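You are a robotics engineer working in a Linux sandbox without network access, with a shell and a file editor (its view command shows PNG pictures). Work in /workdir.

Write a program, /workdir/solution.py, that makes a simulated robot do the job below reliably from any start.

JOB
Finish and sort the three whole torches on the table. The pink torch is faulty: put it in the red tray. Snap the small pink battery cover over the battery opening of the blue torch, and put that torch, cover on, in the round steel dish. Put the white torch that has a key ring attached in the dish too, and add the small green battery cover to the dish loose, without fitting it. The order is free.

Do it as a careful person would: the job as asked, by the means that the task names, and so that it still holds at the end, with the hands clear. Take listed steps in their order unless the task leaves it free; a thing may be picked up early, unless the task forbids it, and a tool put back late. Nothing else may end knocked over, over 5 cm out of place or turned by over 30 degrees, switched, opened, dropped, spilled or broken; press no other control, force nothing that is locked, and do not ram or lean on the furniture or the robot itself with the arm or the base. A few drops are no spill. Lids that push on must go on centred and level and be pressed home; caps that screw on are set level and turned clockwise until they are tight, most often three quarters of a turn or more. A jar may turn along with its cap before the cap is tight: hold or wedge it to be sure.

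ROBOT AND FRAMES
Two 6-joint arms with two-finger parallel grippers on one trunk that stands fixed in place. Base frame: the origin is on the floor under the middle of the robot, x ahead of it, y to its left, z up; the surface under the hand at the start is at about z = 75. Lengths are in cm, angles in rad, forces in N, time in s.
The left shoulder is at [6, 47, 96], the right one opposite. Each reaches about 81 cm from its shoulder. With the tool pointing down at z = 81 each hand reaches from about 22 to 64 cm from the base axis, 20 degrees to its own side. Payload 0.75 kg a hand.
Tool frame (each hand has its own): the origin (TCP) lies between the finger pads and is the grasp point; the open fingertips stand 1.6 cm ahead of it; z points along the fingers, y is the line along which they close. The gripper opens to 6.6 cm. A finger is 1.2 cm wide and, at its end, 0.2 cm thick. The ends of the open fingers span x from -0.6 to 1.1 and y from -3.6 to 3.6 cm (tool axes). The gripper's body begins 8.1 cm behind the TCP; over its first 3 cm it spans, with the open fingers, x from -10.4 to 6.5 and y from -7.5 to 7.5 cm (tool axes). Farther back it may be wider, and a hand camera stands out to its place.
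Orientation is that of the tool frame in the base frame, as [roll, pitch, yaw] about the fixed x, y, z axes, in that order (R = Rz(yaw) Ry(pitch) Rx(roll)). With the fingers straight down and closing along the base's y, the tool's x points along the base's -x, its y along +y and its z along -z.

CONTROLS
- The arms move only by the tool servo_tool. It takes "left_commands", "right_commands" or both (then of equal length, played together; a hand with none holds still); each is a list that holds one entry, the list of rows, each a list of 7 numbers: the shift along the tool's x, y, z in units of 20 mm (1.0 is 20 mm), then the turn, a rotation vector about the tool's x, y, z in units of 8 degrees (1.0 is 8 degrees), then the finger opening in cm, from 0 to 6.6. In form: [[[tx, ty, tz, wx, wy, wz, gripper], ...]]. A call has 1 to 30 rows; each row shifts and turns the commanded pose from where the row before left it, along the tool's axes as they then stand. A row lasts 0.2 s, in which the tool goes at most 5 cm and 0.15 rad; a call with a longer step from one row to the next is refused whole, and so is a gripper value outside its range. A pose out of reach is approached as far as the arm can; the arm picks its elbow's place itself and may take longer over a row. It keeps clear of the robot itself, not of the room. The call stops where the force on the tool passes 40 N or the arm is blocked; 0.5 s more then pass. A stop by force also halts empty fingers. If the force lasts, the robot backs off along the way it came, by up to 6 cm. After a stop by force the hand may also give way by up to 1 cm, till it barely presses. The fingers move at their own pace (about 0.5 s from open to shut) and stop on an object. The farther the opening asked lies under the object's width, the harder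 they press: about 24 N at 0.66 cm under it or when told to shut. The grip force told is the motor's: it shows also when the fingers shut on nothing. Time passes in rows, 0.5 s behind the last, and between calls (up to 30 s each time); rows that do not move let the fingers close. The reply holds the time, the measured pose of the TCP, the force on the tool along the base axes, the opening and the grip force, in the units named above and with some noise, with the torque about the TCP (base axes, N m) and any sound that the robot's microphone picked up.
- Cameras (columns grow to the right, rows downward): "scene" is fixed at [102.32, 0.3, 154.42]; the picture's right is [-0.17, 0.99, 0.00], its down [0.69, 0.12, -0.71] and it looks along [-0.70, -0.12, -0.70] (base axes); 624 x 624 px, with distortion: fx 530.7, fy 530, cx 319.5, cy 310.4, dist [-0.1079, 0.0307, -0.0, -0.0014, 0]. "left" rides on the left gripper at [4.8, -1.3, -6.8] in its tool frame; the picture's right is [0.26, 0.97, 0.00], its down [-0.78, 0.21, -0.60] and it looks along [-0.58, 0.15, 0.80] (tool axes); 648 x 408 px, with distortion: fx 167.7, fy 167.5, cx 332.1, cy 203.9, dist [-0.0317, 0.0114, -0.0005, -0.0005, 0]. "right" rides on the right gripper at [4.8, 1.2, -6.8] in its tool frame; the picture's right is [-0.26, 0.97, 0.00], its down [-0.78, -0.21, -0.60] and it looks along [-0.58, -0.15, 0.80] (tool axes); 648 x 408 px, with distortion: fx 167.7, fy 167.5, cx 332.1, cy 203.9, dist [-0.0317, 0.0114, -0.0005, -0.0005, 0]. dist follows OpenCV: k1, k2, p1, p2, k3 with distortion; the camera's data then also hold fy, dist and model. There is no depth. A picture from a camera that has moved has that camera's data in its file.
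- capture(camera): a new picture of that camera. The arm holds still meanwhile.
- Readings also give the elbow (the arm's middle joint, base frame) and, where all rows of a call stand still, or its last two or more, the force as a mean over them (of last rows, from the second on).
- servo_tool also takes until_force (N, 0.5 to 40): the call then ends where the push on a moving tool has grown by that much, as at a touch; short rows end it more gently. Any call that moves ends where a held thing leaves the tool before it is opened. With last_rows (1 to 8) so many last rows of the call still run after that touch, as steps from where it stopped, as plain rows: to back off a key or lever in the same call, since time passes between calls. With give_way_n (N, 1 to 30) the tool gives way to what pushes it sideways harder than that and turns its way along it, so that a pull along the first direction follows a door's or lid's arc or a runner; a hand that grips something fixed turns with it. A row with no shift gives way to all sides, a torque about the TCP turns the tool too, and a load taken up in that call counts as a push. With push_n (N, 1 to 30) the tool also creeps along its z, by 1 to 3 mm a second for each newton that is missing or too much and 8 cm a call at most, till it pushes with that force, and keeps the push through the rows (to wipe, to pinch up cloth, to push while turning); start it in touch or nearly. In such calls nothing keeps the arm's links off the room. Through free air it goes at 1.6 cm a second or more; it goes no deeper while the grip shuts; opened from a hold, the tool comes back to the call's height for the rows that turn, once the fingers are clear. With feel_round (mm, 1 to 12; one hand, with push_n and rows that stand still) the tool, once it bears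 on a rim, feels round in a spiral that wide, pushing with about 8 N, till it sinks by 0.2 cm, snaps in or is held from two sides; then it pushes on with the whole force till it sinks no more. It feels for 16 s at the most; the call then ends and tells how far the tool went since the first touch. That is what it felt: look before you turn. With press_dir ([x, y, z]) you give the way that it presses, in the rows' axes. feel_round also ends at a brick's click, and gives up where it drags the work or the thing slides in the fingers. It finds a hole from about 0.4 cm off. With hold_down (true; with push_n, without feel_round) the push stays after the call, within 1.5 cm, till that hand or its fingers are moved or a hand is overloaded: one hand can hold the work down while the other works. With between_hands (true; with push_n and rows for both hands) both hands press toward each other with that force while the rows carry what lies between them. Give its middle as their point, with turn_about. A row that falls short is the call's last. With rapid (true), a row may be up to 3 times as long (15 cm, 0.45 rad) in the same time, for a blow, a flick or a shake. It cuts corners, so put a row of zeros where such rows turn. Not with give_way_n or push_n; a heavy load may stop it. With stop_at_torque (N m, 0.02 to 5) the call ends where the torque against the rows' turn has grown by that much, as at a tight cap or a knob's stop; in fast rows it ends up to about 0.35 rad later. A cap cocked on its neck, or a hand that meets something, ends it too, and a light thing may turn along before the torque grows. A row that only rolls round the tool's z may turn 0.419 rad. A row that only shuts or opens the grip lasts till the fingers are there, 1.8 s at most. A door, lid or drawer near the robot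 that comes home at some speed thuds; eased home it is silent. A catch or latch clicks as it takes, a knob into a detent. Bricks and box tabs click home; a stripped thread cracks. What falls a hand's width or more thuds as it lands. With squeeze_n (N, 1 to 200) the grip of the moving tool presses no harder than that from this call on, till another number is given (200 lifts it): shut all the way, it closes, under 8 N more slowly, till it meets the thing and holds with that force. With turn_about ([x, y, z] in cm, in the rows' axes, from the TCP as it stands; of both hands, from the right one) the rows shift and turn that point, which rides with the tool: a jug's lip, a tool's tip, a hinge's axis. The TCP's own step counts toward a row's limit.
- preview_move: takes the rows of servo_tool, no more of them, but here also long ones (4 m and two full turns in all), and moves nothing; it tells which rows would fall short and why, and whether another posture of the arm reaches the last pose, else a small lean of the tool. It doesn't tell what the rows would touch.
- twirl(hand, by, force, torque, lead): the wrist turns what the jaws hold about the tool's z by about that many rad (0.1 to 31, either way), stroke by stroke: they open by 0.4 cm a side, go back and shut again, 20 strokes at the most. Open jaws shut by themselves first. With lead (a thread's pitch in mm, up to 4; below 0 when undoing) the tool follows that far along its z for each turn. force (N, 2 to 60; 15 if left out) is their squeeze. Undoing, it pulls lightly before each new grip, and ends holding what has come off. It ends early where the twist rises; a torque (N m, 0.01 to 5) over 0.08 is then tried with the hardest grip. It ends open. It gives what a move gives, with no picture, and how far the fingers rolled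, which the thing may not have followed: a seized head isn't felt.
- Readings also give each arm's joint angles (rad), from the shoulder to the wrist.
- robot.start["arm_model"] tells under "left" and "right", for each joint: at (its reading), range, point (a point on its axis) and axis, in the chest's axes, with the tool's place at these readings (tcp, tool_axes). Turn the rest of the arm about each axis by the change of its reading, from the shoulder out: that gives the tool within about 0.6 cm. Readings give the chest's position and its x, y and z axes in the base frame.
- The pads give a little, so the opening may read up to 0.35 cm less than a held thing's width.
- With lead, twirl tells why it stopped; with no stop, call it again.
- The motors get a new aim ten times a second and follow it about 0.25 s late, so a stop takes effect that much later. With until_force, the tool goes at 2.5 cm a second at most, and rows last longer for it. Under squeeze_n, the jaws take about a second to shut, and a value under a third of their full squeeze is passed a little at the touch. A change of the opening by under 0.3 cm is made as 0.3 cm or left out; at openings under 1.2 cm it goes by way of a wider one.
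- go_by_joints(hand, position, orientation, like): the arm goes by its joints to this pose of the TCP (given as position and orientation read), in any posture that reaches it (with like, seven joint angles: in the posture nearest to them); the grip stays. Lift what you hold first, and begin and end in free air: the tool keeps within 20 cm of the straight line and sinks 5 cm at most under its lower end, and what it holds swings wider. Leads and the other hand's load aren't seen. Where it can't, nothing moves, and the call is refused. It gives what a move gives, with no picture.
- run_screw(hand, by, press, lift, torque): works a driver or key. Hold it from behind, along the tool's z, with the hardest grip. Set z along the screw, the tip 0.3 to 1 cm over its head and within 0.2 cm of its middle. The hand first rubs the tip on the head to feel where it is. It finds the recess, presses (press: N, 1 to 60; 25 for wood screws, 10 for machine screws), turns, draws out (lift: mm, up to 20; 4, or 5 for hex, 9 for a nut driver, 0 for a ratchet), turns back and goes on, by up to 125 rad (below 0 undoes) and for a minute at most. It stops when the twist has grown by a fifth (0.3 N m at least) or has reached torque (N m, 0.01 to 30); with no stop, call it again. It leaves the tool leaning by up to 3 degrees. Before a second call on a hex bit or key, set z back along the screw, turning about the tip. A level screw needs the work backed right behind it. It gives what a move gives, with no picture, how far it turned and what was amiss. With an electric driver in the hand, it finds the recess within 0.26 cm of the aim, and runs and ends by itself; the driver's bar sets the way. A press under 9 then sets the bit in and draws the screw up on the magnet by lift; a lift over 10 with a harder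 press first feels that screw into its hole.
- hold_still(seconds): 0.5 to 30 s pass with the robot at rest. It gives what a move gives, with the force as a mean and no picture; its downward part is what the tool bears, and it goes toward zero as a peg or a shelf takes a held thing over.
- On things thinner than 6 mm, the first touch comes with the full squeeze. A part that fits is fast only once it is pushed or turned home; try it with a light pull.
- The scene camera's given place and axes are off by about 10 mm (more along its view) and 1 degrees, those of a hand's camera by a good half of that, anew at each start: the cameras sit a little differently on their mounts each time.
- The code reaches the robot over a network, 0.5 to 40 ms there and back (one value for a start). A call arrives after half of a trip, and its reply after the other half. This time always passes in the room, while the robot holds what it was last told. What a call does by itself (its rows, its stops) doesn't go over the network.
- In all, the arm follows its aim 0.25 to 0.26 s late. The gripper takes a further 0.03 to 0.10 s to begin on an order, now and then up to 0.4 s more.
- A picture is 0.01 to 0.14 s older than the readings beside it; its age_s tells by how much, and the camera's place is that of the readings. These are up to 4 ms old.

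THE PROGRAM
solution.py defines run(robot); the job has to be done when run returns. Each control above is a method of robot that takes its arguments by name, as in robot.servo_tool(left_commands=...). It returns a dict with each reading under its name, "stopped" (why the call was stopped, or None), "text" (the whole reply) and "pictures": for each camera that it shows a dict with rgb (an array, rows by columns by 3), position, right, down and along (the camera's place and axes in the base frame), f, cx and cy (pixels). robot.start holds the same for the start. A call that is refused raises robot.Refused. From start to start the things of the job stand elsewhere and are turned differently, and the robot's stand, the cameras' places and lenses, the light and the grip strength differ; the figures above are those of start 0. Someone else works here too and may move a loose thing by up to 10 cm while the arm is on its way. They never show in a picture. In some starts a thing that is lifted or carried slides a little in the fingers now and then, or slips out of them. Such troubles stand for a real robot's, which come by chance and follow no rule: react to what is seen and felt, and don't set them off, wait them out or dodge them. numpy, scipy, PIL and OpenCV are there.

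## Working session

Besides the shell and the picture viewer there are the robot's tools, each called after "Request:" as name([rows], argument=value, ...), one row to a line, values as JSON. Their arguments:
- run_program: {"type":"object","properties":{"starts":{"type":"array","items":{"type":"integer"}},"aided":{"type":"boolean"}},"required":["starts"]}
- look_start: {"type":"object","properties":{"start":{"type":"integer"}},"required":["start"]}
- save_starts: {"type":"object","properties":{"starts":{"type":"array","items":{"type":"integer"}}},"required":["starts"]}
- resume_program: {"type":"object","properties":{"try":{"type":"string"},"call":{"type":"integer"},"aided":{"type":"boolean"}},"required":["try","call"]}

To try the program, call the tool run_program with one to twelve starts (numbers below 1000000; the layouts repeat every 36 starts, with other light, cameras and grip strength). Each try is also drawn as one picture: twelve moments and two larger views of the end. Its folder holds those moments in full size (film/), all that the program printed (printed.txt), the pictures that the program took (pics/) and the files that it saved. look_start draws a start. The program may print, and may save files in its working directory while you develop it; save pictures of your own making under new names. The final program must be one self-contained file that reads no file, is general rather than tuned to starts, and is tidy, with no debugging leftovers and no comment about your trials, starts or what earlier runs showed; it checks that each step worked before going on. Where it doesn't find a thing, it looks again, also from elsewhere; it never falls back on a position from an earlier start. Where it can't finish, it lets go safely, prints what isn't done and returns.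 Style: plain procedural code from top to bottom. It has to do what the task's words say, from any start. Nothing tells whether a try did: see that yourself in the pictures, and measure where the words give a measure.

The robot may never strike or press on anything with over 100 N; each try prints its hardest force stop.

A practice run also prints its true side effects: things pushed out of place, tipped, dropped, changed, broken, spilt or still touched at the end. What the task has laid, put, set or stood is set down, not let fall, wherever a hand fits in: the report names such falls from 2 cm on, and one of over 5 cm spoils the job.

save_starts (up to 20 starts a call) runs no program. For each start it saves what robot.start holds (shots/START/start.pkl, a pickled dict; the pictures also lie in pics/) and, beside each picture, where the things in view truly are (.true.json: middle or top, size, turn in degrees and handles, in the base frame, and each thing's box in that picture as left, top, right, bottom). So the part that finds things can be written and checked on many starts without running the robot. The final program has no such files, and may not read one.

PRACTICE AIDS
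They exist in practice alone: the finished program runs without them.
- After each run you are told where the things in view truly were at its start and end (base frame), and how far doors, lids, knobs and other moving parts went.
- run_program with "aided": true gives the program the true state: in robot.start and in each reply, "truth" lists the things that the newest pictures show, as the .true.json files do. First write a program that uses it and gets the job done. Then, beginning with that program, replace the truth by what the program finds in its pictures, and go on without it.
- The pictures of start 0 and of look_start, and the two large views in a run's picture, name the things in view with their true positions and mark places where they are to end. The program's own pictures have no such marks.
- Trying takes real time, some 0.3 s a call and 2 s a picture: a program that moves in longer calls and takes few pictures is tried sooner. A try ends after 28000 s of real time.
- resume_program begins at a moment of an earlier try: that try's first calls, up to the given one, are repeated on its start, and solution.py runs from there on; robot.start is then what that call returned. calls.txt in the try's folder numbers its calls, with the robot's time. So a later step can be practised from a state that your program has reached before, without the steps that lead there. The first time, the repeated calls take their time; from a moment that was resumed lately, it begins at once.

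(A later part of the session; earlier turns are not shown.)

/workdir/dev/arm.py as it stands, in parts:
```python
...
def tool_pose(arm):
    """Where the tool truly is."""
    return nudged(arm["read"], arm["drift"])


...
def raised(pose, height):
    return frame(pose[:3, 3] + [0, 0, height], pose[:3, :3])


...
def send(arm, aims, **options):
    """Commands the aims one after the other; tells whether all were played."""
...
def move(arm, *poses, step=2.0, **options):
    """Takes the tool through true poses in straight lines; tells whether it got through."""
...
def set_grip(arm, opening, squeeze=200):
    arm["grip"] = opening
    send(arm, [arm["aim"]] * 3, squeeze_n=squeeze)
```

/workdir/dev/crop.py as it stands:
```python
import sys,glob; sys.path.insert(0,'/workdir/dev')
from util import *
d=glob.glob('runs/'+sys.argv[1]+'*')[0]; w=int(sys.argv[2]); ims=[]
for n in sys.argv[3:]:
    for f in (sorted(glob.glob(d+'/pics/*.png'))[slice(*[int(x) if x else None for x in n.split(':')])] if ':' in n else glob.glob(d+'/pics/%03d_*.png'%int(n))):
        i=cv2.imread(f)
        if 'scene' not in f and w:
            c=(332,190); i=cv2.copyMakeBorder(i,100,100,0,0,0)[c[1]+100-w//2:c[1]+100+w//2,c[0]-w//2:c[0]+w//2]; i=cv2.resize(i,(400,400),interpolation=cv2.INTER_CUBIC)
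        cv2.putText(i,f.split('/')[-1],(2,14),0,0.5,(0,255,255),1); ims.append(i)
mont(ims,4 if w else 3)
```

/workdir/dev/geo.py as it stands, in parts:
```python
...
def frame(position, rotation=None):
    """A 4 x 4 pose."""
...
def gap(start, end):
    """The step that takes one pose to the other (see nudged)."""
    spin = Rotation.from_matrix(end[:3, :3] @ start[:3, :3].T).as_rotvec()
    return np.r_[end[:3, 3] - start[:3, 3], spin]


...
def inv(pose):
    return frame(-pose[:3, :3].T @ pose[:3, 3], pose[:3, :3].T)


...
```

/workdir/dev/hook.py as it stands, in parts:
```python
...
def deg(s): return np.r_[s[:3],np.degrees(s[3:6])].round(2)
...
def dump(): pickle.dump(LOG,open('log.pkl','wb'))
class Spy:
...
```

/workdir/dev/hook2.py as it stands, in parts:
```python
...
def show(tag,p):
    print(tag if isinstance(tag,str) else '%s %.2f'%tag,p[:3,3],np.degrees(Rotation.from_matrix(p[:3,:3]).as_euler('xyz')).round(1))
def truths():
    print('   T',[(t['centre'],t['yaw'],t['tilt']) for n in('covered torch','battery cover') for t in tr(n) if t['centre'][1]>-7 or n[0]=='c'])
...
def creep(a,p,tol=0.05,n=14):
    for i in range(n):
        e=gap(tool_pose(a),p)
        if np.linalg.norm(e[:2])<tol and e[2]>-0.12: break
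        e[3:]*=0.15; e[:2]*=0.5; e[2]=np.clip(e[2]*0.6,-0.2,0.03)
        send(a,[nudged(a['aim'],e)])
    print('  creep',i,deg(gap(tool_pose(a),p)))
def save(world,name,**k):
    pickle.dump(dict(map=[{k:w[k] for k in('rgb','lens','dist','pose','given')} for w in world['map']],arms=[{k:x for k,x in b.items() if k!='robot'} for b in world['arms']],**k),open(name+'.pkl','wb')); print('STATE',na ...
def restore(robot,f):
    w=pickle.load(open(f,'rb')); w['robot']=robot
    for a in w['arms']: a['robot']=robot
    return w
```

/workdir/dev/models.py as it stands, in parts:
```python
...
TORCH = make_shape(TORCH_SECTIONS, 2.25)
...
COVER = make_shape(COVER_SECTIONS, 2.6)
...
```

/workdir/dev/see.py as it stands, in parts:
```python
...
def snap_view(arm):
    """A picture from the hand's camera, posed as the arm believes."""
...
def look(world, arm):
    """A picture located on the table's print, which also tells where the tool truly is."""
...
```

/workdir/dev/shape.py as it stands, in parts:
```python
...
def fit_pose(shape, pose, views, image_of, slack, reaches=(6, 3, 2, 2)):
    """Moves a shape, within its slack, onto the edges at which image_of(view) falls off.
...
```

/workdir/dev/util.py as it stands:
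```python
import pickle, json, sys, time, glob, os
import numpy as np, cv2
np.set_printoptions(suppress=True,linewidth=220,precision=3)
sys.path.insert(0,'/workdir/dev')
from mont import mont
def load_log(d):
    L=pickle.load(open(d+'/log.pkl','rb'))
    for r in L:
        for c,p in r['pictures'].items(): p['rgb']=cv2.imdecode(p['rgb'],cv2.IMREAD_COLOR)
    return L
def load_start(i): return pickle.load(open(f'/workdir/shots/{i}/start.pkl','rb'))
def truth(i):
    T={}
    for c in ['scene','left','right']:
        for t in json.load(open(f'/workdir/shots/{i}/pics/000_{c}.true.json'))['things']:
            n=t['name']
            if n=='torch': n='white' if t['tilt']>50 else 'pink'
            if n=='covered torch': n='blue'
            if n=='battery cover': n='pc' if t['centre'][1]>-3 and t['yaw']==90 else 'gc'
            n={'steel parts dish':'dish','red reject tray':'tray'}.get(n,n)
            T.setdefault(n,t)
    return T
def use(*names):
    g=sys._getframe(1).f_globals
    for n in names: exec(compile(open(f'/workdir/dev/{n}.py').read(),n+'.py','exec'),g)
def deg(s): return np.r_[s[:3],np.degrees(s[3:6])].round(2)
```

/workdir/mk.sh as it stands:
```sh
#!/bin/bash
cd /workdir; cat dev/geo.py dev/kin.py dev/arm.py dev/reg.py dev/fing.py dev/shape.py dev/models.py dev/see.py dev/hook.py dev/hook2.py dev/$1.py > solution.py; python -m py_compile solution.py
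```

Request:
run_program(starts=[0], aided=true)

```text
start 0: the program ran to its end; ended at 180 s after 117 calls; force stops 0; side effects: blue torch is still touched; blue torch/cap is still touched; picture: runs/018_start0/film.png
truly, at the start (base frame, cm): torch middle [47.0, 13.6, 76.5], turned 27.0 degrees; red reject tray middle [25.6, 23.2, 76.7], turned 152.0 degrees; covered torch middle [24.8, 6.5, 76.5], turned -31.0 degrees; steel parts dish middle [41.7, -13.1, 76.7], turned -73.0 degrees; battery cover middle [21.7, -24.2, 75.2], turned 134.0 degrees; torch middle [64.9, -22.9, 76.2], turned -69.0 degrees; battery cover middle [35.0, 10.0, 75.2], turned 90.0 degrees; index card middle [51.0, -57.0, 75.1], turned 90.0 degrees; microfibre cloth middle [29.8, -66.3, 75.3], its own corners [[40.6, -76.5, 75.3], [40.1, -56.1, 75.3], [19.5, -56.5, 75.3], [20.0, -76.9, 75.4]], 100% lying open; hair tie middle [66.7, -36.2, 81.1], turned 90.0 degrees; mating upper half middle [57.0, 13.8, 75.7], turned 41.0 degrees; tuck box lid middle [67.0, -37.0, 80.4], turned to -0.0 degrees (shut 0.0, open 150.0); sponge middle [64.5, -56.0, 76.6]; lower shell middle [58.5, 9.9, 75.7], turned 71.0 degrees; light module middle [58.4, 3.9, 75.7], turned -131.0 degrees; tuck box middle [66.7, -37.0, 77.7], turned 90.0 degrees
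truly, at the end (base frame, cm): torch middle [47.0, 13.6, 76.5], turned 27.0 degrees; red reject tray middle [25.6, 23.2, 76.7], turned 152.0 degrees; covered torch middle [27.2, -3.0, 76.5], turned 88.0 degrees; steel parts dish middle [41.7, -13.1, 76.7], turned -73.0 degrees; battery cover middle [21.7, -24.2, 75.2], turned 134.0 degrees; torch middle [64.9, -22.9, 76.2], turned -69.0 degrees; battery cover middle [27.3, -3.9, 78.4], turned 90.0 degrees; light module middle [58.1, -2.0, 75.5], turned -96.0 degrees; light module middle [58.4, 3.9, 75.7], turned -131.0 degrees; lower shell middle [58.5, 9.9, 75.7], turned 71.0 degrees; mating upper half middle [57.0, 13.8, 75.7], turned 41.0 degrees; light module middle [62.0, -5.9, 75.5], turned -80.0 degrees; light module middle [61.6, 2.3, 75.7], turned -106.0 degrees; light module middle [62.3, -0.5, 75.7], turned 59.0 degrees; mating upper half middle [63.0, 9.3, 75.7], turned -166.0 degrees; mating upper half middle [64.1, 6.3, 75.9], turned 112.0 degrees
truly, parts that move: tuck box lid turns from 0 (shut) to 150 (open) degrees: -0 at the start, -0 to -0 on the way, -0 at the end; press ram slides from 0 (shut) to 52 (open) mm: -0 at the start, -0 to -0 on the way, -0 at the end; screwdriver direction slider slides from 0 (shut) to 7 (open) mm: 0 at the start, 0 to 0 on the way, 0 at the end; press lever turns from 0 (shut) to 100 (open) degrees: -0 at the start, -0 to -0 on the way, -0 at the end; torch button slides from 0 (shut) to 1 (open) mm: -0 at the start, -0 to -0 on the way, -0 at the end
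   0.17  0.09 -0.02  0.23  0.06] True
  settle 0 True [ 0.06  0.02 -0.26  0.14  0.05 -0.25] True
   T [([26.9, -2.4, 76.7], 89.0, 7), ([35.1, 10.0, 75.3], 90.0, 2)]
held0 [-0.334  0.116  1.701] [-179.6   24.2  179.7]
  settle 0 True [-0.19 -0.22  0.23 -0.4   0.23  0.17] True
1.11
   T [([26.9, -2.4, 76.7], 89.0, 7), ([35.3, 10.2, 81.0], 90.0, 2)]
held 0.87 [-0.241 -0.019  1.608] [-179.1   26.9  179.8]
  settle 0 True [-0.23 -0.01  0.04 -0.23  0.1  -0.25] True
held 0.88 [-0.31  -0.004  1.698] [-179.2   24.9  179.9]
torch 0.88 [27.087 -2.582 76.611] [ 0.5  8.4 89. ]
   T [([26.9, -2.4, 76.7], 89.0, 7), ([27.1, 0.8, 81.3], 90.0, 9)]
  settle 0 True [-0.21 -0.1   0.24 -0.44  0.04  0.31] True
held 0.87 [-0.34  -0.001  1.738] [-179.3   25.5  179.7]
torch 0.38 [26.834 -2.592 76.606] [ 2.4 14.  95.9]
   T [([26.9, -2.5, 76.7], 89.0, 7), ([27.0, -3.1, 79.7], 89.0, 7)]
torch 0.33 [27.04  -2.532 76.572] [ 1.7 -5.1 88.8]
  creep 13 [ 0.01 -0.03  0.13  0.11  0.07  0.17]
cover in torch [-1.002 -0.024  1.998] [-0.3 -0.1 -0.2]
   T [([26.9, -2.5, 76.8], 89.0, 6), ([26.9, -3.2, 79.0], 90.0, 9)]
STATE b 96
[-6.   9.6  5.6]
held 0.90 [-0.348  0.003  1.756] [-179.4   26.3  179.5]
cover in torch [-1.012 -0.044  1.876] [-0.1 -0.8  0.1]
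   T [([26.9, -2.5, 76.8], 89.0, 6), ([26.9, -3.2, 78.9], 90.0, 9)]
[-2.2  5.3  8.4]
held 0.88 [-0.345 -0.002  1.748] [-179.4   25.9  179.6]
cover in torch [-1.069 -0.081  1.859] [-0.1 -0.2 -0.1]
   T [([26.9, -2.5, 76.8], 89.0, 6), ([26.9, -3.3, 78.9], 89.0, 9)]
[-5.4  9.   8.8]
held 0.89 [-0.325 -0.003  1.726] [-179.4   26.1  179.5]
cover in torch [-1.122 -0.11   1.826] [-0.  -0.2 -0. ]
   T [([27.0, -2.6, 76.7], 89.0, 6), ([27.0, -3.4, 78.8], 89.0, 9)]
[-3.9  8.1 11.3]
held 0.89 [-0.345 -0.002  1.749] [-179.4   26.2  179.5]
cover in torch [-1.194 -0.206  1.718] [-0.3 -0.  -0.1]
   T [([27.1, -2.7, 76.7], 89.0, 6), ([27.1, -3.5, 78.7], 89.0, 9)]
[-4.1 10.1 13.6]
held 0.89 [-0.352 -0.001  1.756] [-179.6   26.   179.2]
cover in torch [-1.302 -0.293  1.507] [-0.4  0.5  0.3]
   T [([27.1, -2.8, 76.5], 88.0, 7), ([27.1, -3.6, 78.5], 90.0, 8)]
   !! 112 heard: snap
[-4.1  9.2 17.2]
held 0.90 [-0.35   0.003  1.749] [-179.4   26.2  179.4]
cover in torch [-1.391 -0.302  1.358] [-0.4  0.6  0. ]
   T [([27.1, -2.9, 76.5], 88.0, 6), ([27.1, -3.7, 78.4], 89.0, 9)]
[-6.6 15.9 22.1]
held 0.90 [-0.363  0.005  1.751] [-179.8   26.6  178.9]
cover in torch [-1.497 -0.381  1.341] [-0.6  0.6  0.5]
   T [([27.2, -2.9, 76.5], 88.0, 3), ([27.2, -3.8, 78.4], 89.0, 7)]
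```

```bash
cd /workdir; head -40 runs/018_start0/printed.txt; python dev/crop.py 018 160 -12:
```

```text
1.0
0.875
torch 0.98 [24.993  6.405 76.652] [  0.4   7.3 -30.9]
  settle 1 True [ 0.04  0.23  0.86  0.39 -0.62 -0.67] True
torch 1.00 [24.995  6.416 76.595] [  0.3   7.1 -31. ]
  settle 1 True [ 0.13 -0.09 -0.14 -0.26  0.02 -0.53] True
torch 1.00 [24.984  6.412 76.561] [  0.3   7.1 -31.2]
2.19
   T [([24.9, 6.5, 76.7], -33.0, 7), ([35.0, 10.0, 75.2], 90.0, 0)]
torch 0.94 [25.074  6.455 76.806] [  1.9   6.2 -32.2]
   T [([26.5, -2.6, 78.6], 92.0, 12), ([35.0, 10.0, 75.2], 90.0, 0)]
torch 0.86 [26.767 -2.601 78.753] [ 8.4  7.2 92.6]
  settle 1 True [ 0.13 -0.12 -0.2   0.05 -0.16 -0.84] True
   T [([26.7, -2.8, 77.4], 90.0, 7), ([35.0, 10.0, 75.2], 90.0, 0)]
  settle 0 True [-0.02 -0.26 -0.47 -0.59  0.34  0.72] True
   T [([26.8, -2.7, 76.7], 89.0, 7), ([35.0, 10.0, 75.2], 90.0, 0)]
   T [([26.8, -2.5, 76.5], 89.0, 7), ([35.0, 10.0, 75.2], 90.0, 0)]
torch 0.99 [27.032 -2.544 76.581] [-0.   7.1 89.3]
torch 1.00 [27.06  -2.616 76.645] [ 0.2  6.7 89.2]
  settle 1 True [ 0.03 -0.27 -0.39 -0.91  0.09 -0.09] True
torch 0.96 [27.071 -2.591 76.619] [ 0.6  6.8 89.2]
  settle 1 True [-0.11 -0.02 -0.07 -0.54  0.25  0.18] True
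torch 0.92 [27.072 -2.587 76.601] [ 0.6  7.  89. ]
  settle 1 True [ 0.04  0.11  0.04 -0.07 -0.19  0.4 ] True
torch 0.92 [27.065 -2.585 76.6  ] [ 0.6  7.  89. ]
   T [([26.8, -2.5, 76.5], 89.0, 7), ([35.0, 10.0, 75.2], 90.0, 0)]
2.19
   T [([26.8, -2.5, 76.5], 89.0, 7), ([35.0, 10.0, 75.2], 90.0, 0)]
torch 0.85 [27.032 -2.588 76.579] [ 0.6  6.7 89.2]
STATE a 61
cover 0.59 [35.243  9.952 75.001] [ 0.  -0.  89.4]
  settle 1 True [ 0.02 -0.16  0.25 -0.19 -0.2  -0.11] True
  settle 1 True [-0.1   0.17  0.09 -0.02  0.23  0.06] True
  settle 0 True [ 0.06  0.02 -0.26  0.14  0.05 -0.25] True
   T [([26.9, -2.4, 76.7], 89.0, 7), ([35.1, 10.0, 75.3], 90.0, 2)]
held0 [-0.334  0.116  1.701] [-179.6   24.2  179.7]
  settle 0 True [-0.19 -0.22  0.23 -0.4   0.23  0.17] True
1.11
   T [([26.9, -2.4, 76.7], 89.0, 7), ([35.3, 10.2, 81.0], 90.0, 2)]
held 0.87 [-0.241 -0.019  1.608] [-179.1   26.9  179.8]
```

View /workdir/tmp/m.png

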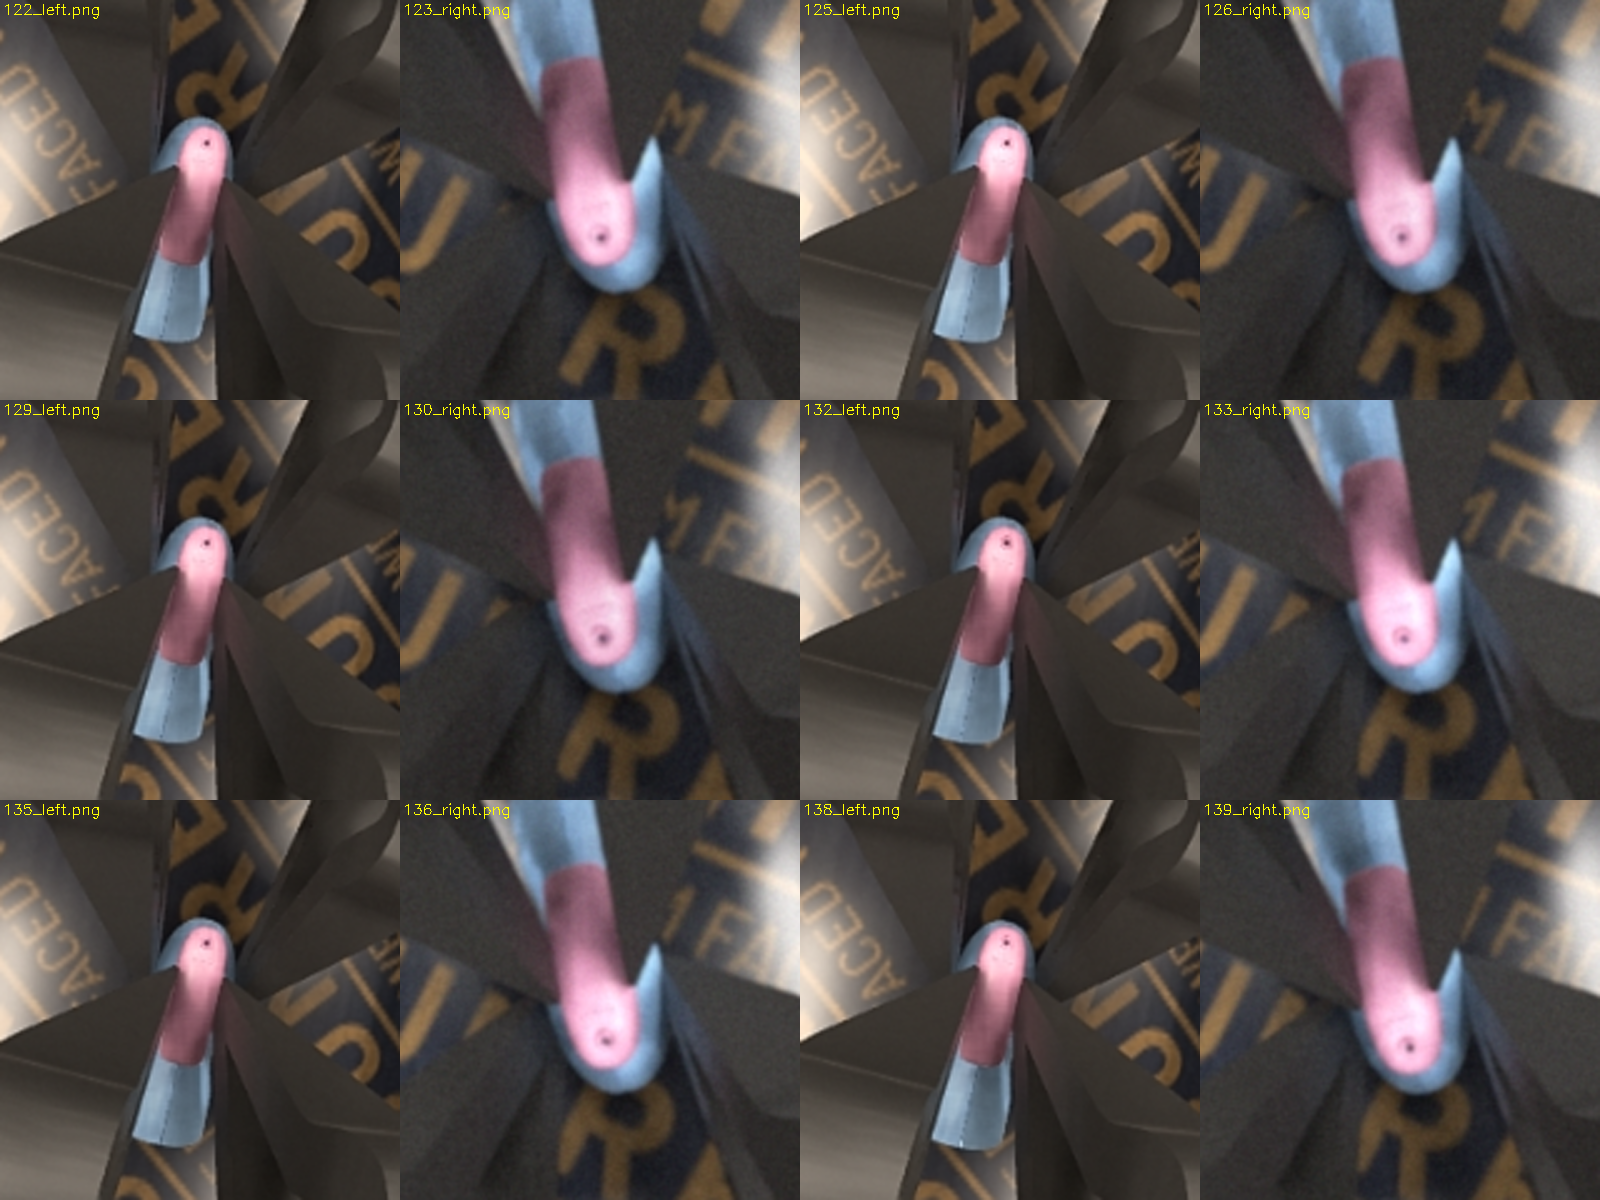

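```bash
cd /workdir; cat > dev/e12.py <<'E'
OFFS=[(0,0.45),(0,0.33),(0,0.24),(0,0.16),(0,0.08),(0,0)]
def run(robot):
    robot=Spy(robot)
    try:
        world=restore(robot,'/workdir/runs/018_start0/b.pkl'); C,H=world['arms']; tor,held,held0=world['tor'],world['held'],world['held0']
        vh=look(world,H)
        a=restore(robot,'/workdir/runs/018_start0/a.pkl'); tin=inv(tool_pose(a['arms'][1]))@tor
        def inhand(v):
            held,sh=fit_pose(COVER,held0,[dict(v,pose=C['mount'])],pinkness,[.3,.05,.1,.03,.1,.03]); return held,sh
        def rel():
            v=look(world,C); vh=look(world,H); held,sh=inhand(v); t=tool_pose(H)@tin; c=tool_pose(C)@held
            c2,s2=fit_pose(COVER,c,[vh],pinkness,[.3,.3,.05,.03,.03,.05])
            print('   C',deg(gap(np.eye(4),inv(t)@c)),'H',deg(gap(np.eye(4),inv(t)@c2)),round(sh,2),round(s2,2),C['force'],H['force']); return t,c2,held
        for off in OFFS:
            print('OFF',off)
            for k in range(2):
                t,c,held=rel(); held=inv(tool_pose(C))@c
                creep(C,t@frame([-0.97+off[0],off[1],2.1])@inv(held),n=8)
            t,c,held=rel(); C['heard']=''
            for k in range(4):
                send(C,[raised(C['aim'],-0.6*k/4) for k in range(1,5)]); rel(); truths()
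                if 'snap' in C['heard'] or 'left the' in C['heard']: break
            if 'snap' in C['heard'] or 'left the' in C['heard']: break
            move(C,raised(tool_pose(C),0.8))
        move(C,tool_pose(C)); set_grip(C,2.0); move(C,raised(tool_pose(C),3),frame([0,8,6])@tool_pose(C)); vh=look(world,H); vc=look(world,C); truths()
        t,sh=fit_pose(TORCH,tool_pose(H)@tin,[vh,vc],bright_blue,[.3,.3,.1,.1,.1,.1]); show(('torch',sh),t)
        c,sh=fit_pose(COVER,t@frame([-0.97,0,1.7]),[vh,vc],pinkness,[.3,.3,.3,.1,.1,.1]); show(('seat',sh),inv(t)@c)
        save(world,'c',tor=t)
    except Exception: traceback.print_exc()
    dump()
E
./mk.sh e12
```

```text
(no output)
```

Request:
resume_program(try="018_start0", call=96, aided=true)

```text
start 0: the program ran to its end; ended at 329 s after 195 calls; force stops 0; side effects: blue torch is still touched; picture: runs/019_start0/film.png
truly, at the start (base frame, cm): torch middle [47.0, 13.6, 76.5], turned 27.0 degrees; red reject tray middle [25.6, 23.2, 76.7], turned 152.0 degrees; covered torch middle [24.8, 6.5, 76.5], turned -31.0 degrees; steel parts dish middle [41.7, -13.1, 76.7], turned -73.0 degrees; battery cover middle [21.7, -24.2, 75.2], turned 134.0 degrees; torch middle [64.9, -22.9, 76.2], turned -69.0 degrees; battery cover middle [35.0, 10.0, 75.2], turned 90.0 degrees; index card middle [51.0, -57.0, 75.1], turned 90.0 degrees; microfibre cloth middle [29.8, -66.3, 75.3], its own corners [[40.6, -76.5, 75.3], [40.1, -56.1, 75.3], [19.5, -56.5, 75.3], [20.0, -76.9, 75.4]], 100% lying open; hair tie middle [66.7, -36.2, 81.1], turned 90.0 degrees; mating upper half middle [57.0, 13.8, 75.7], turned 41.0 degrees; tuck box lid middle [67.0, -37.0, 80.4], turned to -0.0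 degrees (shut 0.0, open 150.0); sponge middle [64.5, -56.0, 76.6]; lower shell middle [58.5, 9.9, 75.7], turned 71.0 degrees; light module middle [58.4, 3.9, 75.7], turned -131.0 degrees; tuck box middle [66.7, -37.0, 77.7], turned 90.0 degrees
truly, at the end (base frame, cm): torch middle [47.0, 13.6, 76.5], turned 27.0 degrees; red reject tray middle [25.6, 23.2, 76.7], turned 152.0 degrees; covered torch middle [26.9, -2.6, 76.7], turned 89.0 degrees; steel parts dish middle [41.7, -13.1, 76.7], turned -73.0 degrees; battery cover middle [21.7, -24.2, 75.2], turned 134.0 degrees; torch middle [64.9, -22.9, 76.2], turned -69.0 degrees; battery cover middle [29.7, -1.1, 75.2], turned -106.0 degrees; light module middle [58.1, -2.0, 75.5], turned -96.0 degrees; mating upper half middle [57.0, 13.8, 75.7], turned 41.0 degrees; light module middle [58.4, 3.9, 75.7], turned -131.0 degrees; lower shell middle [58.5, 9.9, 75.7], turned 71.0 degrees; light module middle [62.0, -5.9, 75.5], turned -80.0 degrees; light module middle [62.3, -0.5, 75.7], turned 59.0 degrees; light module middle [61.6, 2.3, 75.7], turned -106.0 degrees; mating upper half middle [63.0, 9.3, 75.7], turned -166.0 degrees; mating upper half middle [64.1, 6.3, 75.9], turned 112.0 degrees
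truly, parts that move: tuck box lid turns from 0 (shut) to 150 (open) degrees: -0 at the start, -0 to -0 on the way, -0 at the end; press ram slides from 0 (shut) to 52 (open) mm: -0 at the start, -0 to -0 on the way, -0 at the end; screwdriver direction slider slides from 0 (shut) to 7 (open) mm: 0 at the start, 0 to 0 on the way, 0 at the end
61 -0.45] H [-1.03 -0.01  1.87 -0.25  0.12 -0.64] 0.86 0.64 [-4.5  3.7 -3.4] [-0.5  0.9 -0.7]
  creep 5 [ 0.02  0.04  0.13 -0.02 -0.15 -0.26]
   C [-1.02  0.05  1.88  0.17  2.22  0.01] H [-1.   -0.01  1.91  0.51  0.08  0.19] 0.83 0.68 [  7.7 -14.2  -7.3] [-0.5  0.9 -0.7]
   C [-1.1   0.03  1.86 -0.14  3.04 -0.24] H [-1.09 -0.05  1.94 -0.17 -0.2   0.41] 0.84 0.7 [ 3.4 -5.1 -0.9] [-0.5  0.9 -0.7]
   T [([26.8, -2.4, 76.9], 89.0, 4), ([26.9, -3.2, 79.1], 89.0, 7)]
   C [-1.29 -0.12  2.03 -0.55  3.32 -0.22] H [-1.27 -0.17  2.06 -0.55  1.7   0.44] 0.88 0.73 [ 2.5 -3.5  2.6] [-0.5  0.9 -0.7]
   T [([26.9, -2.4, 76.9], 89.0, 4), ([27.0, -3.4, 79.2], 89.0, 7)]
   C [-1.3  -0.19  1.84 -0.69  3.25 -0.19] H [-1.27 -0.24  1.85 -0.31  2.65  0.44] 0.84 0.69 [ 0.9 -1.   5.5] [-0.5  0.9 -0.7]
   T [([26.9, -2.4, 76.9], 89.0, 4), ([27.1, -3.4, 79.0], 89.0, 7)]
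   C [-1.22 -0.17  1.68 -0.89  3.25  0.09] H [-1.26 -0.25  1.72 -0.42  1.3   0.29] 0.88 0.73 [-3.6  8.7 11.8] [-0.5  0.9 -0.7]
   T [([26.9, -2.5, 76.8], 89.0, 5), ([27.2, -3.5, 78.8], 89.0, 7)]
OFF (0, 0)
   C [-1.2  -0.26  2.26 -0.86  3.32  0.03] H [-1.23 -0.3   2.3  -0.98  1.7   0.21] 0.84 0.71 [-0.1 -1.5 -2.8] [-0.5  0.9 -0.7]
  creep 7 [ 0.07 -0.08 -0.03  0.74  0.54 -0.14]
   C [-0.94  0.02  1.93 -0.36  3.07 -0.22] H [-0.93 -0.01  2.   -0.13 -0.12 -0.07] 0.88 0.67 [-4.5  7.6  1.1] [-0.5  0.9 -0.7]
  creep 0 [-0.01 -0.02  0.11 -0.12  0.14  0.06]
   C [-0.96  0.03  1.93 -0.32  3.5  -0.2 ] H [-0.98 -0.03  2.01 -0.04 -0.17 -0.44] 0.88 0.62 [-4.5  7.6  1.1] [-0.5  0.9 -0.7]
   C [-1.08  0.05  1.75 -0.21  3.61 -0.53] H [-1.09 -0.01  1.83 -0.08  0.05 -0.44] 0.87 0.7 [-2.6  6.4  7.4] [-0.5  0.9 -0.7]
   T [([26.9, -2.5, 76.9], 89.0, 5), ([26.9, -3.3, 79.0], 88.0, 7)]
   C [-1.09  0.03  1.67 -0.51  3.9  -0.5 ] H [-1.1  -0.02  1.73 -0.46  0.56 -0.2 ] 0.84 0.64 [-3.2  9.  10.3] [-0.5  0.9 -0.7]
   T [([27.1, -2.6, 76.8], 89.0, 4), ([27.1, -3.4, 78.9], 88.0, 7)]
   C [-1.1   0.01  1.66 -0.69  4.26 -0.46] H [-1.11 -0.03  1.72 -0.34  1.45 -0.41] 0.82 0.64 [-0.2  4.5 11.7] [-0.5  0.9 -0.7]
   T [([27.2, -2.7, 76.7], 88.0, 5), ([27.2, -3.6, 78.7], 88.0, 8)]
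   C [-1.08  0.    1.59 -0.85  4.15 -0.21] H [-1.11 -0.04  1.65 -0.78  0.97  0.22] 0.84 0.66 [-3.7  7.9 15. ] [-0.5  0.9 -0.7]
   T [([27.1, -2.9, 76.5], 88.0, 5), ([27.2, -3.7, 78.5], 88.0, 8)]
   T [([26.9, -2.6, 76.7], 89.0, 4), ([29.7, -1.1, 75.2], -106.0, 165)]
torch 0.92 [27.169 -2.664 76.738] [ 1.2  2.5 88.3]
seat 0.00 [-0.97  -0.006  1.699] [ 0. -0.  0.]
STATE c 195
```

```bash
cd /workdir; head -70 runs/019_start0/printed.txt | cut -c1-170
```

```text
OFF (0, 0.45)
   C [-1.08  0.05  1.82  0.12 -0.46 -0.3 ] H [-1.02  0.01  1.79 -0.21  1.23  0.66] 0.8 0.73 [-5.9  7.6  4.4] [-0.5  0.9 -0.7]
  creep 7 [ 0.01 -0.04  0.46  0.31 -0.1  -0.34]
   C [-0.97  0.11  1.67  0.49 -1.24 -0.87] H [-0.91  0.07  1.67  0.73 -0.96 -0.42] 0.91 0.74 [ 1.   1.  -1.3] [-0.5  0.9 -0.7]
  creep 7 [-0.03 -0.07  0.46 -0.58 -0.16 -0.05]
   C [-0.96  0.14  1.63 -0.16 -0.57 -0.8 ] H [-0.91  0.09  1.64 -0.1  -1.18 -1.45] 0.9 0.73 [ 8.  -8.4 -4.2] [-0.5  0.9 -0.7]
   C [-1.01  0.14  1.67 -0.07 -0.77 -1.09] H [-0.96  0.09  1.68  0.47 -0.15 -1.05] 0.91 0.77 [ 7.1 -3.5  1.6] [-0.5  0.9 -0.7]
   T [([26.2, -2.3, 76.7], 90.0, 7), ([26.1, -3.0, 78.8], 90.0, 8)]
   C [-1.05  0.14  1.68 -0.61  0.18 -1.02] H [-1.01  0.08  1.68 -0.06  0.59 -0.78] 0.91 0.69 [6.1 0.8 6.1] [-0.5  0.9 -0.7]
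   T [([26.3, -2.4, 76.7], 90.0, 6), ([26.3, -3.1, 78.8], 90.0, 9)]
   C [-1.05  0.11  1.69 -0.69  0.24 -0.93] H [-1.02  0.07  1.68 -0.66  0.67 -0.56] 0.9 0.69 [ 1.3  5.9 10.8] [-0.5  0.9 -0.7]
   T [([26.4, -2.5, 76.6], 90.0, 7), ([26.3, -3.2, 78.7], 90.0, 8)]
   C [-1.04  0.1   1.6  -0.93  0.63 -0.75] H [-1.05  0.05  1.61 -0.27  0.11 -0.77] 0.91 0.74 [ 0.6 12.1 14.7] [-0.5  0.9 -0.7]
   T [([26.5, -2.6, 76.5], 90.0, 7), ([26.4, -3.4, 78.5], 90.0, 9)]
OFF (0, 0.33)
   C [-1.25  0.36  2.53 -1.78  0.77 -0.68] H [-1.25  0.32  2.57 -1.01  0.67 -0.76] 0.77 0.66 [ 0.   0.9 -1.3] [-0.5  0.9 -0.7]
  creep 7 [-0.01 -0.06  0.    0.66  0.39  0.3 ]
   C [-1.    0.45  1.89 -1.08  1.32 -0.2 ] H [-0.96  0.36  1.91 -0.45  1.42 -0.28] 0.85 0.66 [-2.5  5.5  4.5] [-0.5  0.9 -0.7]
  creep 7 [-0.08  0.01  0.28  0.09  0.12 -0.13]
   C [-0.95  0.33  1.62 -0.6   0.61  0.76] H [-0.9   0.24  1.68  0.56 -0.66  0.37] 0.88 0.7 [ 1.2 -0.2  2.5] [-0.5  0.9 -0.7]
   C [-1.02  0.39  1.51 -0.64  0.69  0.28] H [-1.02  0.31  1.56  0.11 -0.44  0.23] 0.88 0.7 [-0.7  0.2  6.9] [-0.5  0.9 -0.7]
   T [([26.9, -2.5, 76.7], 89.0, 6), ([26.5, -3.3, 78.6], 90.0, 7)]
   C [-1.02  0.35  1.54 -0.73  0.34  0.87] H [-1.03  0.29  1.57 -0.04 -0.92  0.38] 0.88 0.7 [-2.9  9.1 12.2] [-0.5  0.9 -0.7]
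   T [([27.0, -2.6, 76.6], 89.0, 6), ([26.7, -3.4, 78.5], 90.0, 6)]
   C [-1.03  0.34  1.5  -1.08  1.06  1.08] H [-1.04  0.3   1.56 -0.24 -0.82  1.06] 0.89 0.73 [ 0.4  2.3 14. ] [-0.5  0.9 -0.7]
   T [([27.1, -2.8, 76.5], 89.0, 7), ([26.8, -3.6, 78.4], 90.0, 6)]
   C [-1.11  0.34  1.5  -1.06  0.51  1.87] H [-1.13  0.25  1.55 -0.04 -0.92  0.95] 0.91 0.74 [-4.5 11.4 21.7] [-0.5  0.9 -0.7]
   T [([27.1, -2.9, 76.5], 89.0, 6), ([26.8, -3.7, 78.4], 90.0, 5)]
OFF (0, 0.24)
   C [-1.36  0.26  2.11 -1.49  0.01  1.49] H [-1.38  0.17  2.18 -0.44 -1.45  0.89] 0.9 0.71 [-3.5  7.1 -2.7] [-0.5  0.9 -0.7]
  creep 4 [-0.04 -0.02  0.16 -0.64 -0.17 -0.35]
   C [-0.95  0.26  1.76 -0.78  1.85  0.73] H [-0.93  0.17  1.84  0.47 -0.41  0.33] 0.85 0.63 [ 4.6 -7.3 -1.4] [-0.5  0.9 -0.7]
  creep 7 [-0.03 -0.06  0.28 -0.18 -0.11 -0.56]
   C [-0.99  0.08  1.73 -1.17  1.38  0.74] H [-0.96  0.05  1.77 -0.83 -0.02  1.42] 0.91 0.69 [ 5.2 -4.5 -4.1] [-0.5  0.9 -0.7]
   C [-1.06  0.09  1.75 -1.29  2.12  0.47] H [-1.05  0.02  1.8  -0.77  0.09  0.15] 0.91 0.71 [-0.4  6.2  4.2] [-0.5  0.9 -0.7]
   T [([26.8, -2.5, 76.7], 89.0, 6), ([26.8, -3.3, 78.8], 90.0, 7)]
   C [-1.11  0.06  1.67 -1.73  2.86  0.71] H [-1.12  0.01  1.75 -1.17  0.21  0.6 ] 0.88 0.69 [1.5 2.4 7.2] [-0.5  0.9 -0.7]
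   T [([27.0, -2.6, 76.7], 89.0, 5), ([27.0, -3.5, 78.8], 90.0, 8)]
   C [-1.14  0.05  1.74 -1.93  2.5   0.55] H [-1.13 -0.    1.77 -1.27  1.31  0.8 ] 0.85 0.69 [ 0.5  4.  10.6] [-0.5  0.9 -0.7]
   T [([27.1, -2.8, 76.6], 89.0, 5), ([27.0, -3.6, 78.7], 90.0, 8)]
   C [-1.11  0.05  1.51 -2.01  3.47  1.  ] H [-1.12 -0.    1.6  -1.51  0.54  0.69] 0.87 0.71 [-3.3 10.2 14.4] [-0.5  0.9 -0.7]
   T [([27.1, -2.8, 76.5], 88.0, 5), ([27.1, -3.7, 78.5], 90.0, 8)]
OFF (0, 0.16)
   C [-1.13  0.05  1.84 -1.77  2.27 -0.07] H [-1.12 -0.03  1.88 -1.13  0.96  0.43] 0.66 0.69 [-1.3  0.5 -3.2] [-0.5  0.9 -0.7]
  creep 5 [-0.01  0.04  0.19  0.6   0.46 -0.53]
   C [-1.05  0.07  1.67 -1.19  2.61  0.53] H [-1.03  0.04  1.75 -0.96 -0.09  0.6 ] 0.89 0.7 [ 1.9 -5.3 -6. ] [-0.5  0.9 -0.7]
  creep 5 [ 0.03  0.02  0.12  0.04  0.22 -0.26]
   C [-1.09  0.05  1.82 -0.47  3.04  0.06] H [-1.06 -0.02  1.89 -0.35  0.2  -0.18] 0.87 0.68 [ 1.9 -5.9 -5.9] [-0.5  0.9 -0.7]
   C [-1.29  0.02  2.05 -0.39  2.46 -0.42] H [-1.24 -0.06  2.06  0.16  2.43  0.2 ] 0.85 0.7 [ 0.  -1.   1.2] [-0.5  0.9 -0.7]
   T [([26.8, -2.5, 76.7], 89.0, 4), ([26.9, -3.4, 79.1], 89.0, 8)]
   C [-1.47 -0.12  2.12 -0.73  3.25 -0.57] H [-1.43 -0.16  2.12 -1.02  3.17  0.92] 0.84 0.71 [-1.9  3.2  5.4] [-0.5  0.9 -0.7]
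   T [([26.8, -2.5, 76.8], 89.0, 4), ([27.0, -3.6, 79.2], 89.0, 8)]
   C [-1.45 -0.1   1.59 -0.86  3.06 -0.17] H [-1.43 -0.16  1.61 -0.57  2.08  0.28] 0.85 0.74 [-1.8  3.1  6.1] [-0.5  0.9 -0.7]
   T [([26.9, -2.5, 76.8], 89.0, 4), ([27.0, -3.6, 78.7], 89.0, 8)]
   C [-1.45 -0.12  1.65 -0.96  3.14  0.11] H [-1.43 -0.17  1.64 -1.11  2.72  0.7 ] 0.83 0.74 [-4.3  8.2 10.6] [-0.5  0.9 -0.7]
   T [([27.0, -2.6, 76.7], 89.0, 4), ([27.1, -3.8, 78.7], 89.0, 8)]
OFF (0, 0.08)
   C [-1.55 -0.24  2.28 -1.06  3.76  0.04] H [-1.56 -0.31  2.29 -0.93  2.38  0.58] 0.82 0.73 [ 1.3 -4.4 -3.3] [-0.5  0.9 -0.7]
  creep 7 [ 0.05 -0.03  0.05  0.53  0.17  0.12]
   C [-1.02  0.05  1.81 -0.22  2.61 -0.45] H [-1.03 -0.01  1.87 -0.25  0.12 -0.64] 0.86 0.64 [-4.5  3.7 -3.4] [-0.5  0.9 -0.7]
  creep 5 [ 0.02  0.04  0.13 -0.02 -0.15 -0.26]
   C [-1.02  0.05  1.88  0.17  2.22  0.01] H [-1.   -0.01  1.91  0.51  0.08  0.19] 0.83 0.68 [  7.7 -14.2  -7.3] [-0.5  0.9 -0.7]
   C [-1.1   0.03  1.86 -0.14  3.04 -0.24] H [-1.09 -0.05  1.94 -0.17 -0.2   0.41] 0.84 0.7 [ 3.4 -5.1 -0.9] [-0.5  0.9 -0.7]
   T [([26.8, -2.4, 76.9], 89.0, 4), ([26.9, -3.2, 79.1], 89.0, 7)]
   C [-1.29 -0.12  2.03 -0.55  3.32 -0.22] H [-1.27 -0.17  2.06 -0.55  1.7   0.44] 0.88 0.73 [ 2.5 -3.5  2.6] [-0.5  0.9 -0.7]
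   T [([26.9, -2.4, 76.9], 89.0, 4), ([27.0, -3.4, 79.2], 89.0, 7)]
   C [-1.3  -0.19  1.84 -0.69  3.25 -0.19] H [-1.27 -0.24  1.85 -0.31  2.65  0.44] 0.84 0.69 [ 0.9 -1.   5.5] [-0.5  0.9 -0.7]
   T [([26.9, -2.4, 76.9], 89.0, 4), ([27.1, -3.4, 79.0], 89.0, 7)]
   C [-1.22 -0.17  1.68 -0.89  3.25  0.09] H [-1.26 -0.25  1.72 -0.42  1.3   0.29] 0.88 0.73 [-3.6  8.7 11.8] [-0.5  0.9 -0.7]
   T [([26.9, -2.5, 76.8], 89.0, 5), ([27.2, -3.5, 78.8], 89.0, 7)]
```

```bash
cd /workdir; cat > dev/e12.py <<'E'
def run(robot):
    robot=Spy(robot)
    try:
        world=restore(robot,'/workdir/runs/018_start0/b.pkl'); C,H=world['arms']; tor,held,held0=world['tor'],world['held'],world['held0']
        a=restore(robot,'/workdir/runs/018_start0/a.pkl'); tin=inv(tool_pose(a['arms'][1]))@tor
        def rel():
            vh=snap_view(H); t=tool_pose(H)@tin
            c2,s2=fit_pose(COVER,t@frame([-1,0,1.6]),[vh],pinkness,[.3,.3,.02,.03,.03,.05])
            print('   H',deg(gap(np.eye(4),inv(t)@c2)),round(s2,2),C['force'],C['read'][:3,3],H['read'][:3,3]); truths()
        send(H,[raised(H['aim'],-0.6)]*2); rel()
        for k in range(10):
            send(C,[raised(C['aim'],-0.4*k/3) for k in range(1,4)]); rel()
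            if 'snap' in C['heard']: break
        move(C,tool_pose(C)); rel()
        for k in range(3):
            send(C,[raised(C['aim'],0.5*k/3) for k in range(1,4)]); rel()
        send(C,[raised(C['aim'],-1.5*k/3) for k in range(1,4)]); rel()
        set_grip(C,2.0); move(C,raised(tool_pose(C),3),frame([0,2,4])@tool_pose(C)); vh=look(world,H); vc=look(world,C); rel()
        t,sh=fit_pose(TORCH,tool_pose(H)@tin,[vh,vc],bright_blue,[.3,.3,.1,.1,.1,.1]); show(('torch',sh),t); show('tin',tool_pose(H)@tin)
        c,sh=fit_pose(COVER,t@frame([-0.97,0,1.7]),[vh,vc],pinkness,[.3,.3,.3,.1,.1,.1]); show(('seat',sh),inv(t)@c)
        move(C,frame([0,15,10])@tool_pose(C))
        set_grip(H,4.2); move(H,tool_pose(H)@frame([0,0,-5])); look(world,H); truths()
    except Exception: traceback.print_exc()
    dump()
E
./mk.sh e12
```

```text
(no output)
```

Request:
resume_program(try="018_start0", call=96, aided=true)

```text
start 0: the program ran to its end; ended at 190 s after 29 calls; force stops 0; side effects: none; picture: runs/020_start0/film.png
truly, at the start (base frame, cm): torch middle [47.0, 13.6, 76.5], turned 27.0 degrees; red reject tray middle [25.6, 23.2, 76.7], turned 152.0 degrees; covered torch middle [24.8, 6.5, 76.5], turned -31.0 degrees; steel parts dish middle [41.7, -13.1, 76.7], turned -73.0 degrees; battery cover middle [21.7, -24.2, 75.2], turned 134.0 degrees; torch middle [64.9, -22.9, 76.2], turned -69.0 degrees; battery cover middle [35.0, 10.0, 75.2], turned 90.0 degrees; index card middle [51.0, -57.0, 75.1], turned 90.0 degrees; microfibre cloth middle [29.8, -66.3, 75.3], its own corners [[40.6, -76.5, 75.3], [40.1, -56.1, 75.3], [19.5, -56.5, 75.3], [20.0, -76.9, 75.4]], 100% lying open; hair tie middle [66.7, -36.2, 81.1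], turned 90.0 degrees; mating upper half middle [57.0, 13.8, 75.7], turned 41.0 degrees; tuck box lid middle [67.0, -37.0, 80.4], turned to -0.0 degrees (shut 0.0, open 150.0); sponge middle [64.5, -56.0, 76.6]; lower shell middle [58.5, 9.9, 75.7], turned 71.0 degrees; light module middle [58.4, 3.9, 75.7], turned -131.0 degrees; tuck box middle [66.7, -37.0, 77.7], turned 90.0 degrees
truly, at the end (base frame, cm): torch middle [47.0, 13.6, 76.5], turned 27.0 degrees; red reject tray middle [25.6, 23.2, 76.7], turned 152.0 degrees; covered torch middle [29.3, -2.5, 76.2], turned 84.0 degrees; steel parts dish middle [41.7, -13.1, 76.7], turned -73.0 degrees; battery cover middle [21.7, -24.2, 75.2], turned 134.0 degrees; torch middle [64.9, -22.9, 76.2], turned -69.0 degrees; battery cover middle [32.1, -0.1, 75.2], turned -112.0 degrees; light module middle [58.1, -2.0, 75.5], turned -96.0 degrees; light module middle [58.4, 3.9, 75.7], turned -131.0 degrees; mating upper half middle [57.0, 13.8, 75.7], turned 41.0 degrees; light module middle [62.0, -5.9, 75.5], turned -80.0 degrees; light module middle [62.3, -0.5, 75.7], turned 59.0 degrees; lower shell middle [58.5, 9.9, 75.7], turned 71.0 degrees; light module middle [61.6, 2.3, 75.7], turned -106.0 degrees; mating upper half middle [64.1, 6.3, 75.9], turned 112.0 degrees; light module middle [66.5, -2.5, 75.7], turned -95.0 degrees
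truly, parts that move: tuck box lid turns from 0 (shut) to 150 (open) degrees: -0 at the start, -0 to -0 on the way, -0 at the end
   H [-1.    0.06  1.61  0.24 -2.29 -0.17] 0.7 [-5.9  7.6  4.4] [26.971 -2.212 80.137] [28.334 -5.245 77.841]
   T [([27.1, -2.4, 76.8], 89.0, 6), ([27.1, -3.2, 78.9], 90.0, 9)]
   H [-0.99  0.07  1.61  0.29 -1.59 -0.17] 0.69 [-3.6  6.   5.7] [27.05 -2.16 79.97] [28.327 -5.261 77.742]
   T [([27.1, -2.4, 76.7], 89.0, 6), ([27.0, -3.2, 78.8], 90.0, 9)]
   H [-1.    0.04  1.6  -0.05 -1.17 -0.19] 0.73 [-4.2  8.   7.1] [27.04 -2.2  79.83] [28.306 -5.301 77.63 ]
   T [([27.1, -2.4, 76.6], 89.0, 6), ([27.0, -3.2, 78.7], 90.0, 9)]
   H [-1.04  0.03  1.6  -0.13 -1.36 -0.18] 0.68 [-3.1  7.9 11.3] [27.12 -2.25 79.75] [28.341 -5.358 77.552]
   T [([27.1, -2.5, 76.5], 89.0, 6), ([27.1, -3.3, 78.6], 89.0, 9)]
   !! 9 heard: snap
   H [-1.1  -0.02  1.58 -0.24  1.32  0.43] 0.79 [-5.2 13.2 15.7] [27.19 -2.32 79.57] [28.379 -5.376 77.542]
   T [([27.1, -2.5, 76.5], 89.0, 5), ([27.1, -3.4, 78.4], 89.0, 9)]
   H [-1.1  -0.01  1.59 -0.1  -0.04  0.51] 0.76 [-2.4  6.5  1.5] [27.22 -2.32 79.6 ] [28.415 -5.363 77.565]
   T [([27.2, -2.5, 76.5], 89.0, 5), ([27.2, -3.4, 78.5], 89.0, 7)]
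   H [-1.04 -0.    1.59 -0.05  0.55  1.09] 0.72 [-1.5  2.8 -5. ] [27.19 -2.27 79.61] [28.415 -5.362 77.565]
   T [([27.2, -2.5, 76.5], 89.0, 5), ([27.2, -3.3, 78.4], 89.0, 7)]
   H [-1.   -0.01  1.59  0.2   0.77  1.02] 0.79 [-1.3 -0.6 -7.9] [27.1  -2.19 79.58] [28.339 -5.309 77.566]
   T [([27.1, -2.4, 76.5], 89.0, 5), ([27.1, -3.2, 78.4], 89.0, 7)]
   H [-1.01 -0.01  1.6   0.44  0.63  0.73] 0.78 [  0.3  -3.9 -12.6] [26.99 -2.1  79.67] [28.215 -5.158 77.601]
   T [([26.9, -2.3, 76.6], 89.0, 5), ([26.9, -3.1, 78.5], 89.0, 7)]
   !! 19 heard: pop
   H [-1.3  -0.18  1.58  0.46 -2.41 -1.05] 0.56 [ 2.6 -3.4  0.5] [27.31 -2.44 80.  ] [28.323 -5.267 77.557]
   T [([27.0, -2.4, 76.6], 90.0, 5), ([27.3, -3.5, 78.8], 90.0, 8)]
   H [-1.36 -0.22  1.57  0.68 -0.59  0.79] 0.64 [ 1.1 -0.5 -2.3] [27.291 -0.801 84.218] [28.301 -5.246 77.547]
   T [([27.0, -2.4, 76.6], 90.0, 5), ([27.3, -3.5, 78.4], 89.0, 8)]
torch 0.85 [27.242 -2.469 76.689] [ 3.4  2.8 89.7]
tin [27.251 -2.44  76.577] [ 0.3  6.  89.1]
seat 0.59 [-1.234 -0.139  1.541] [ 1.3  0.8 -0.2]
   T [([29.3, -2.5, 76.2], 84.0, 105), ([32.1, -0.1, 75.2], -112.0, 173)]
```

```bash
cd /workdir; python dev/crop.py 020 160 -4:
```

```text
(no output)
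```

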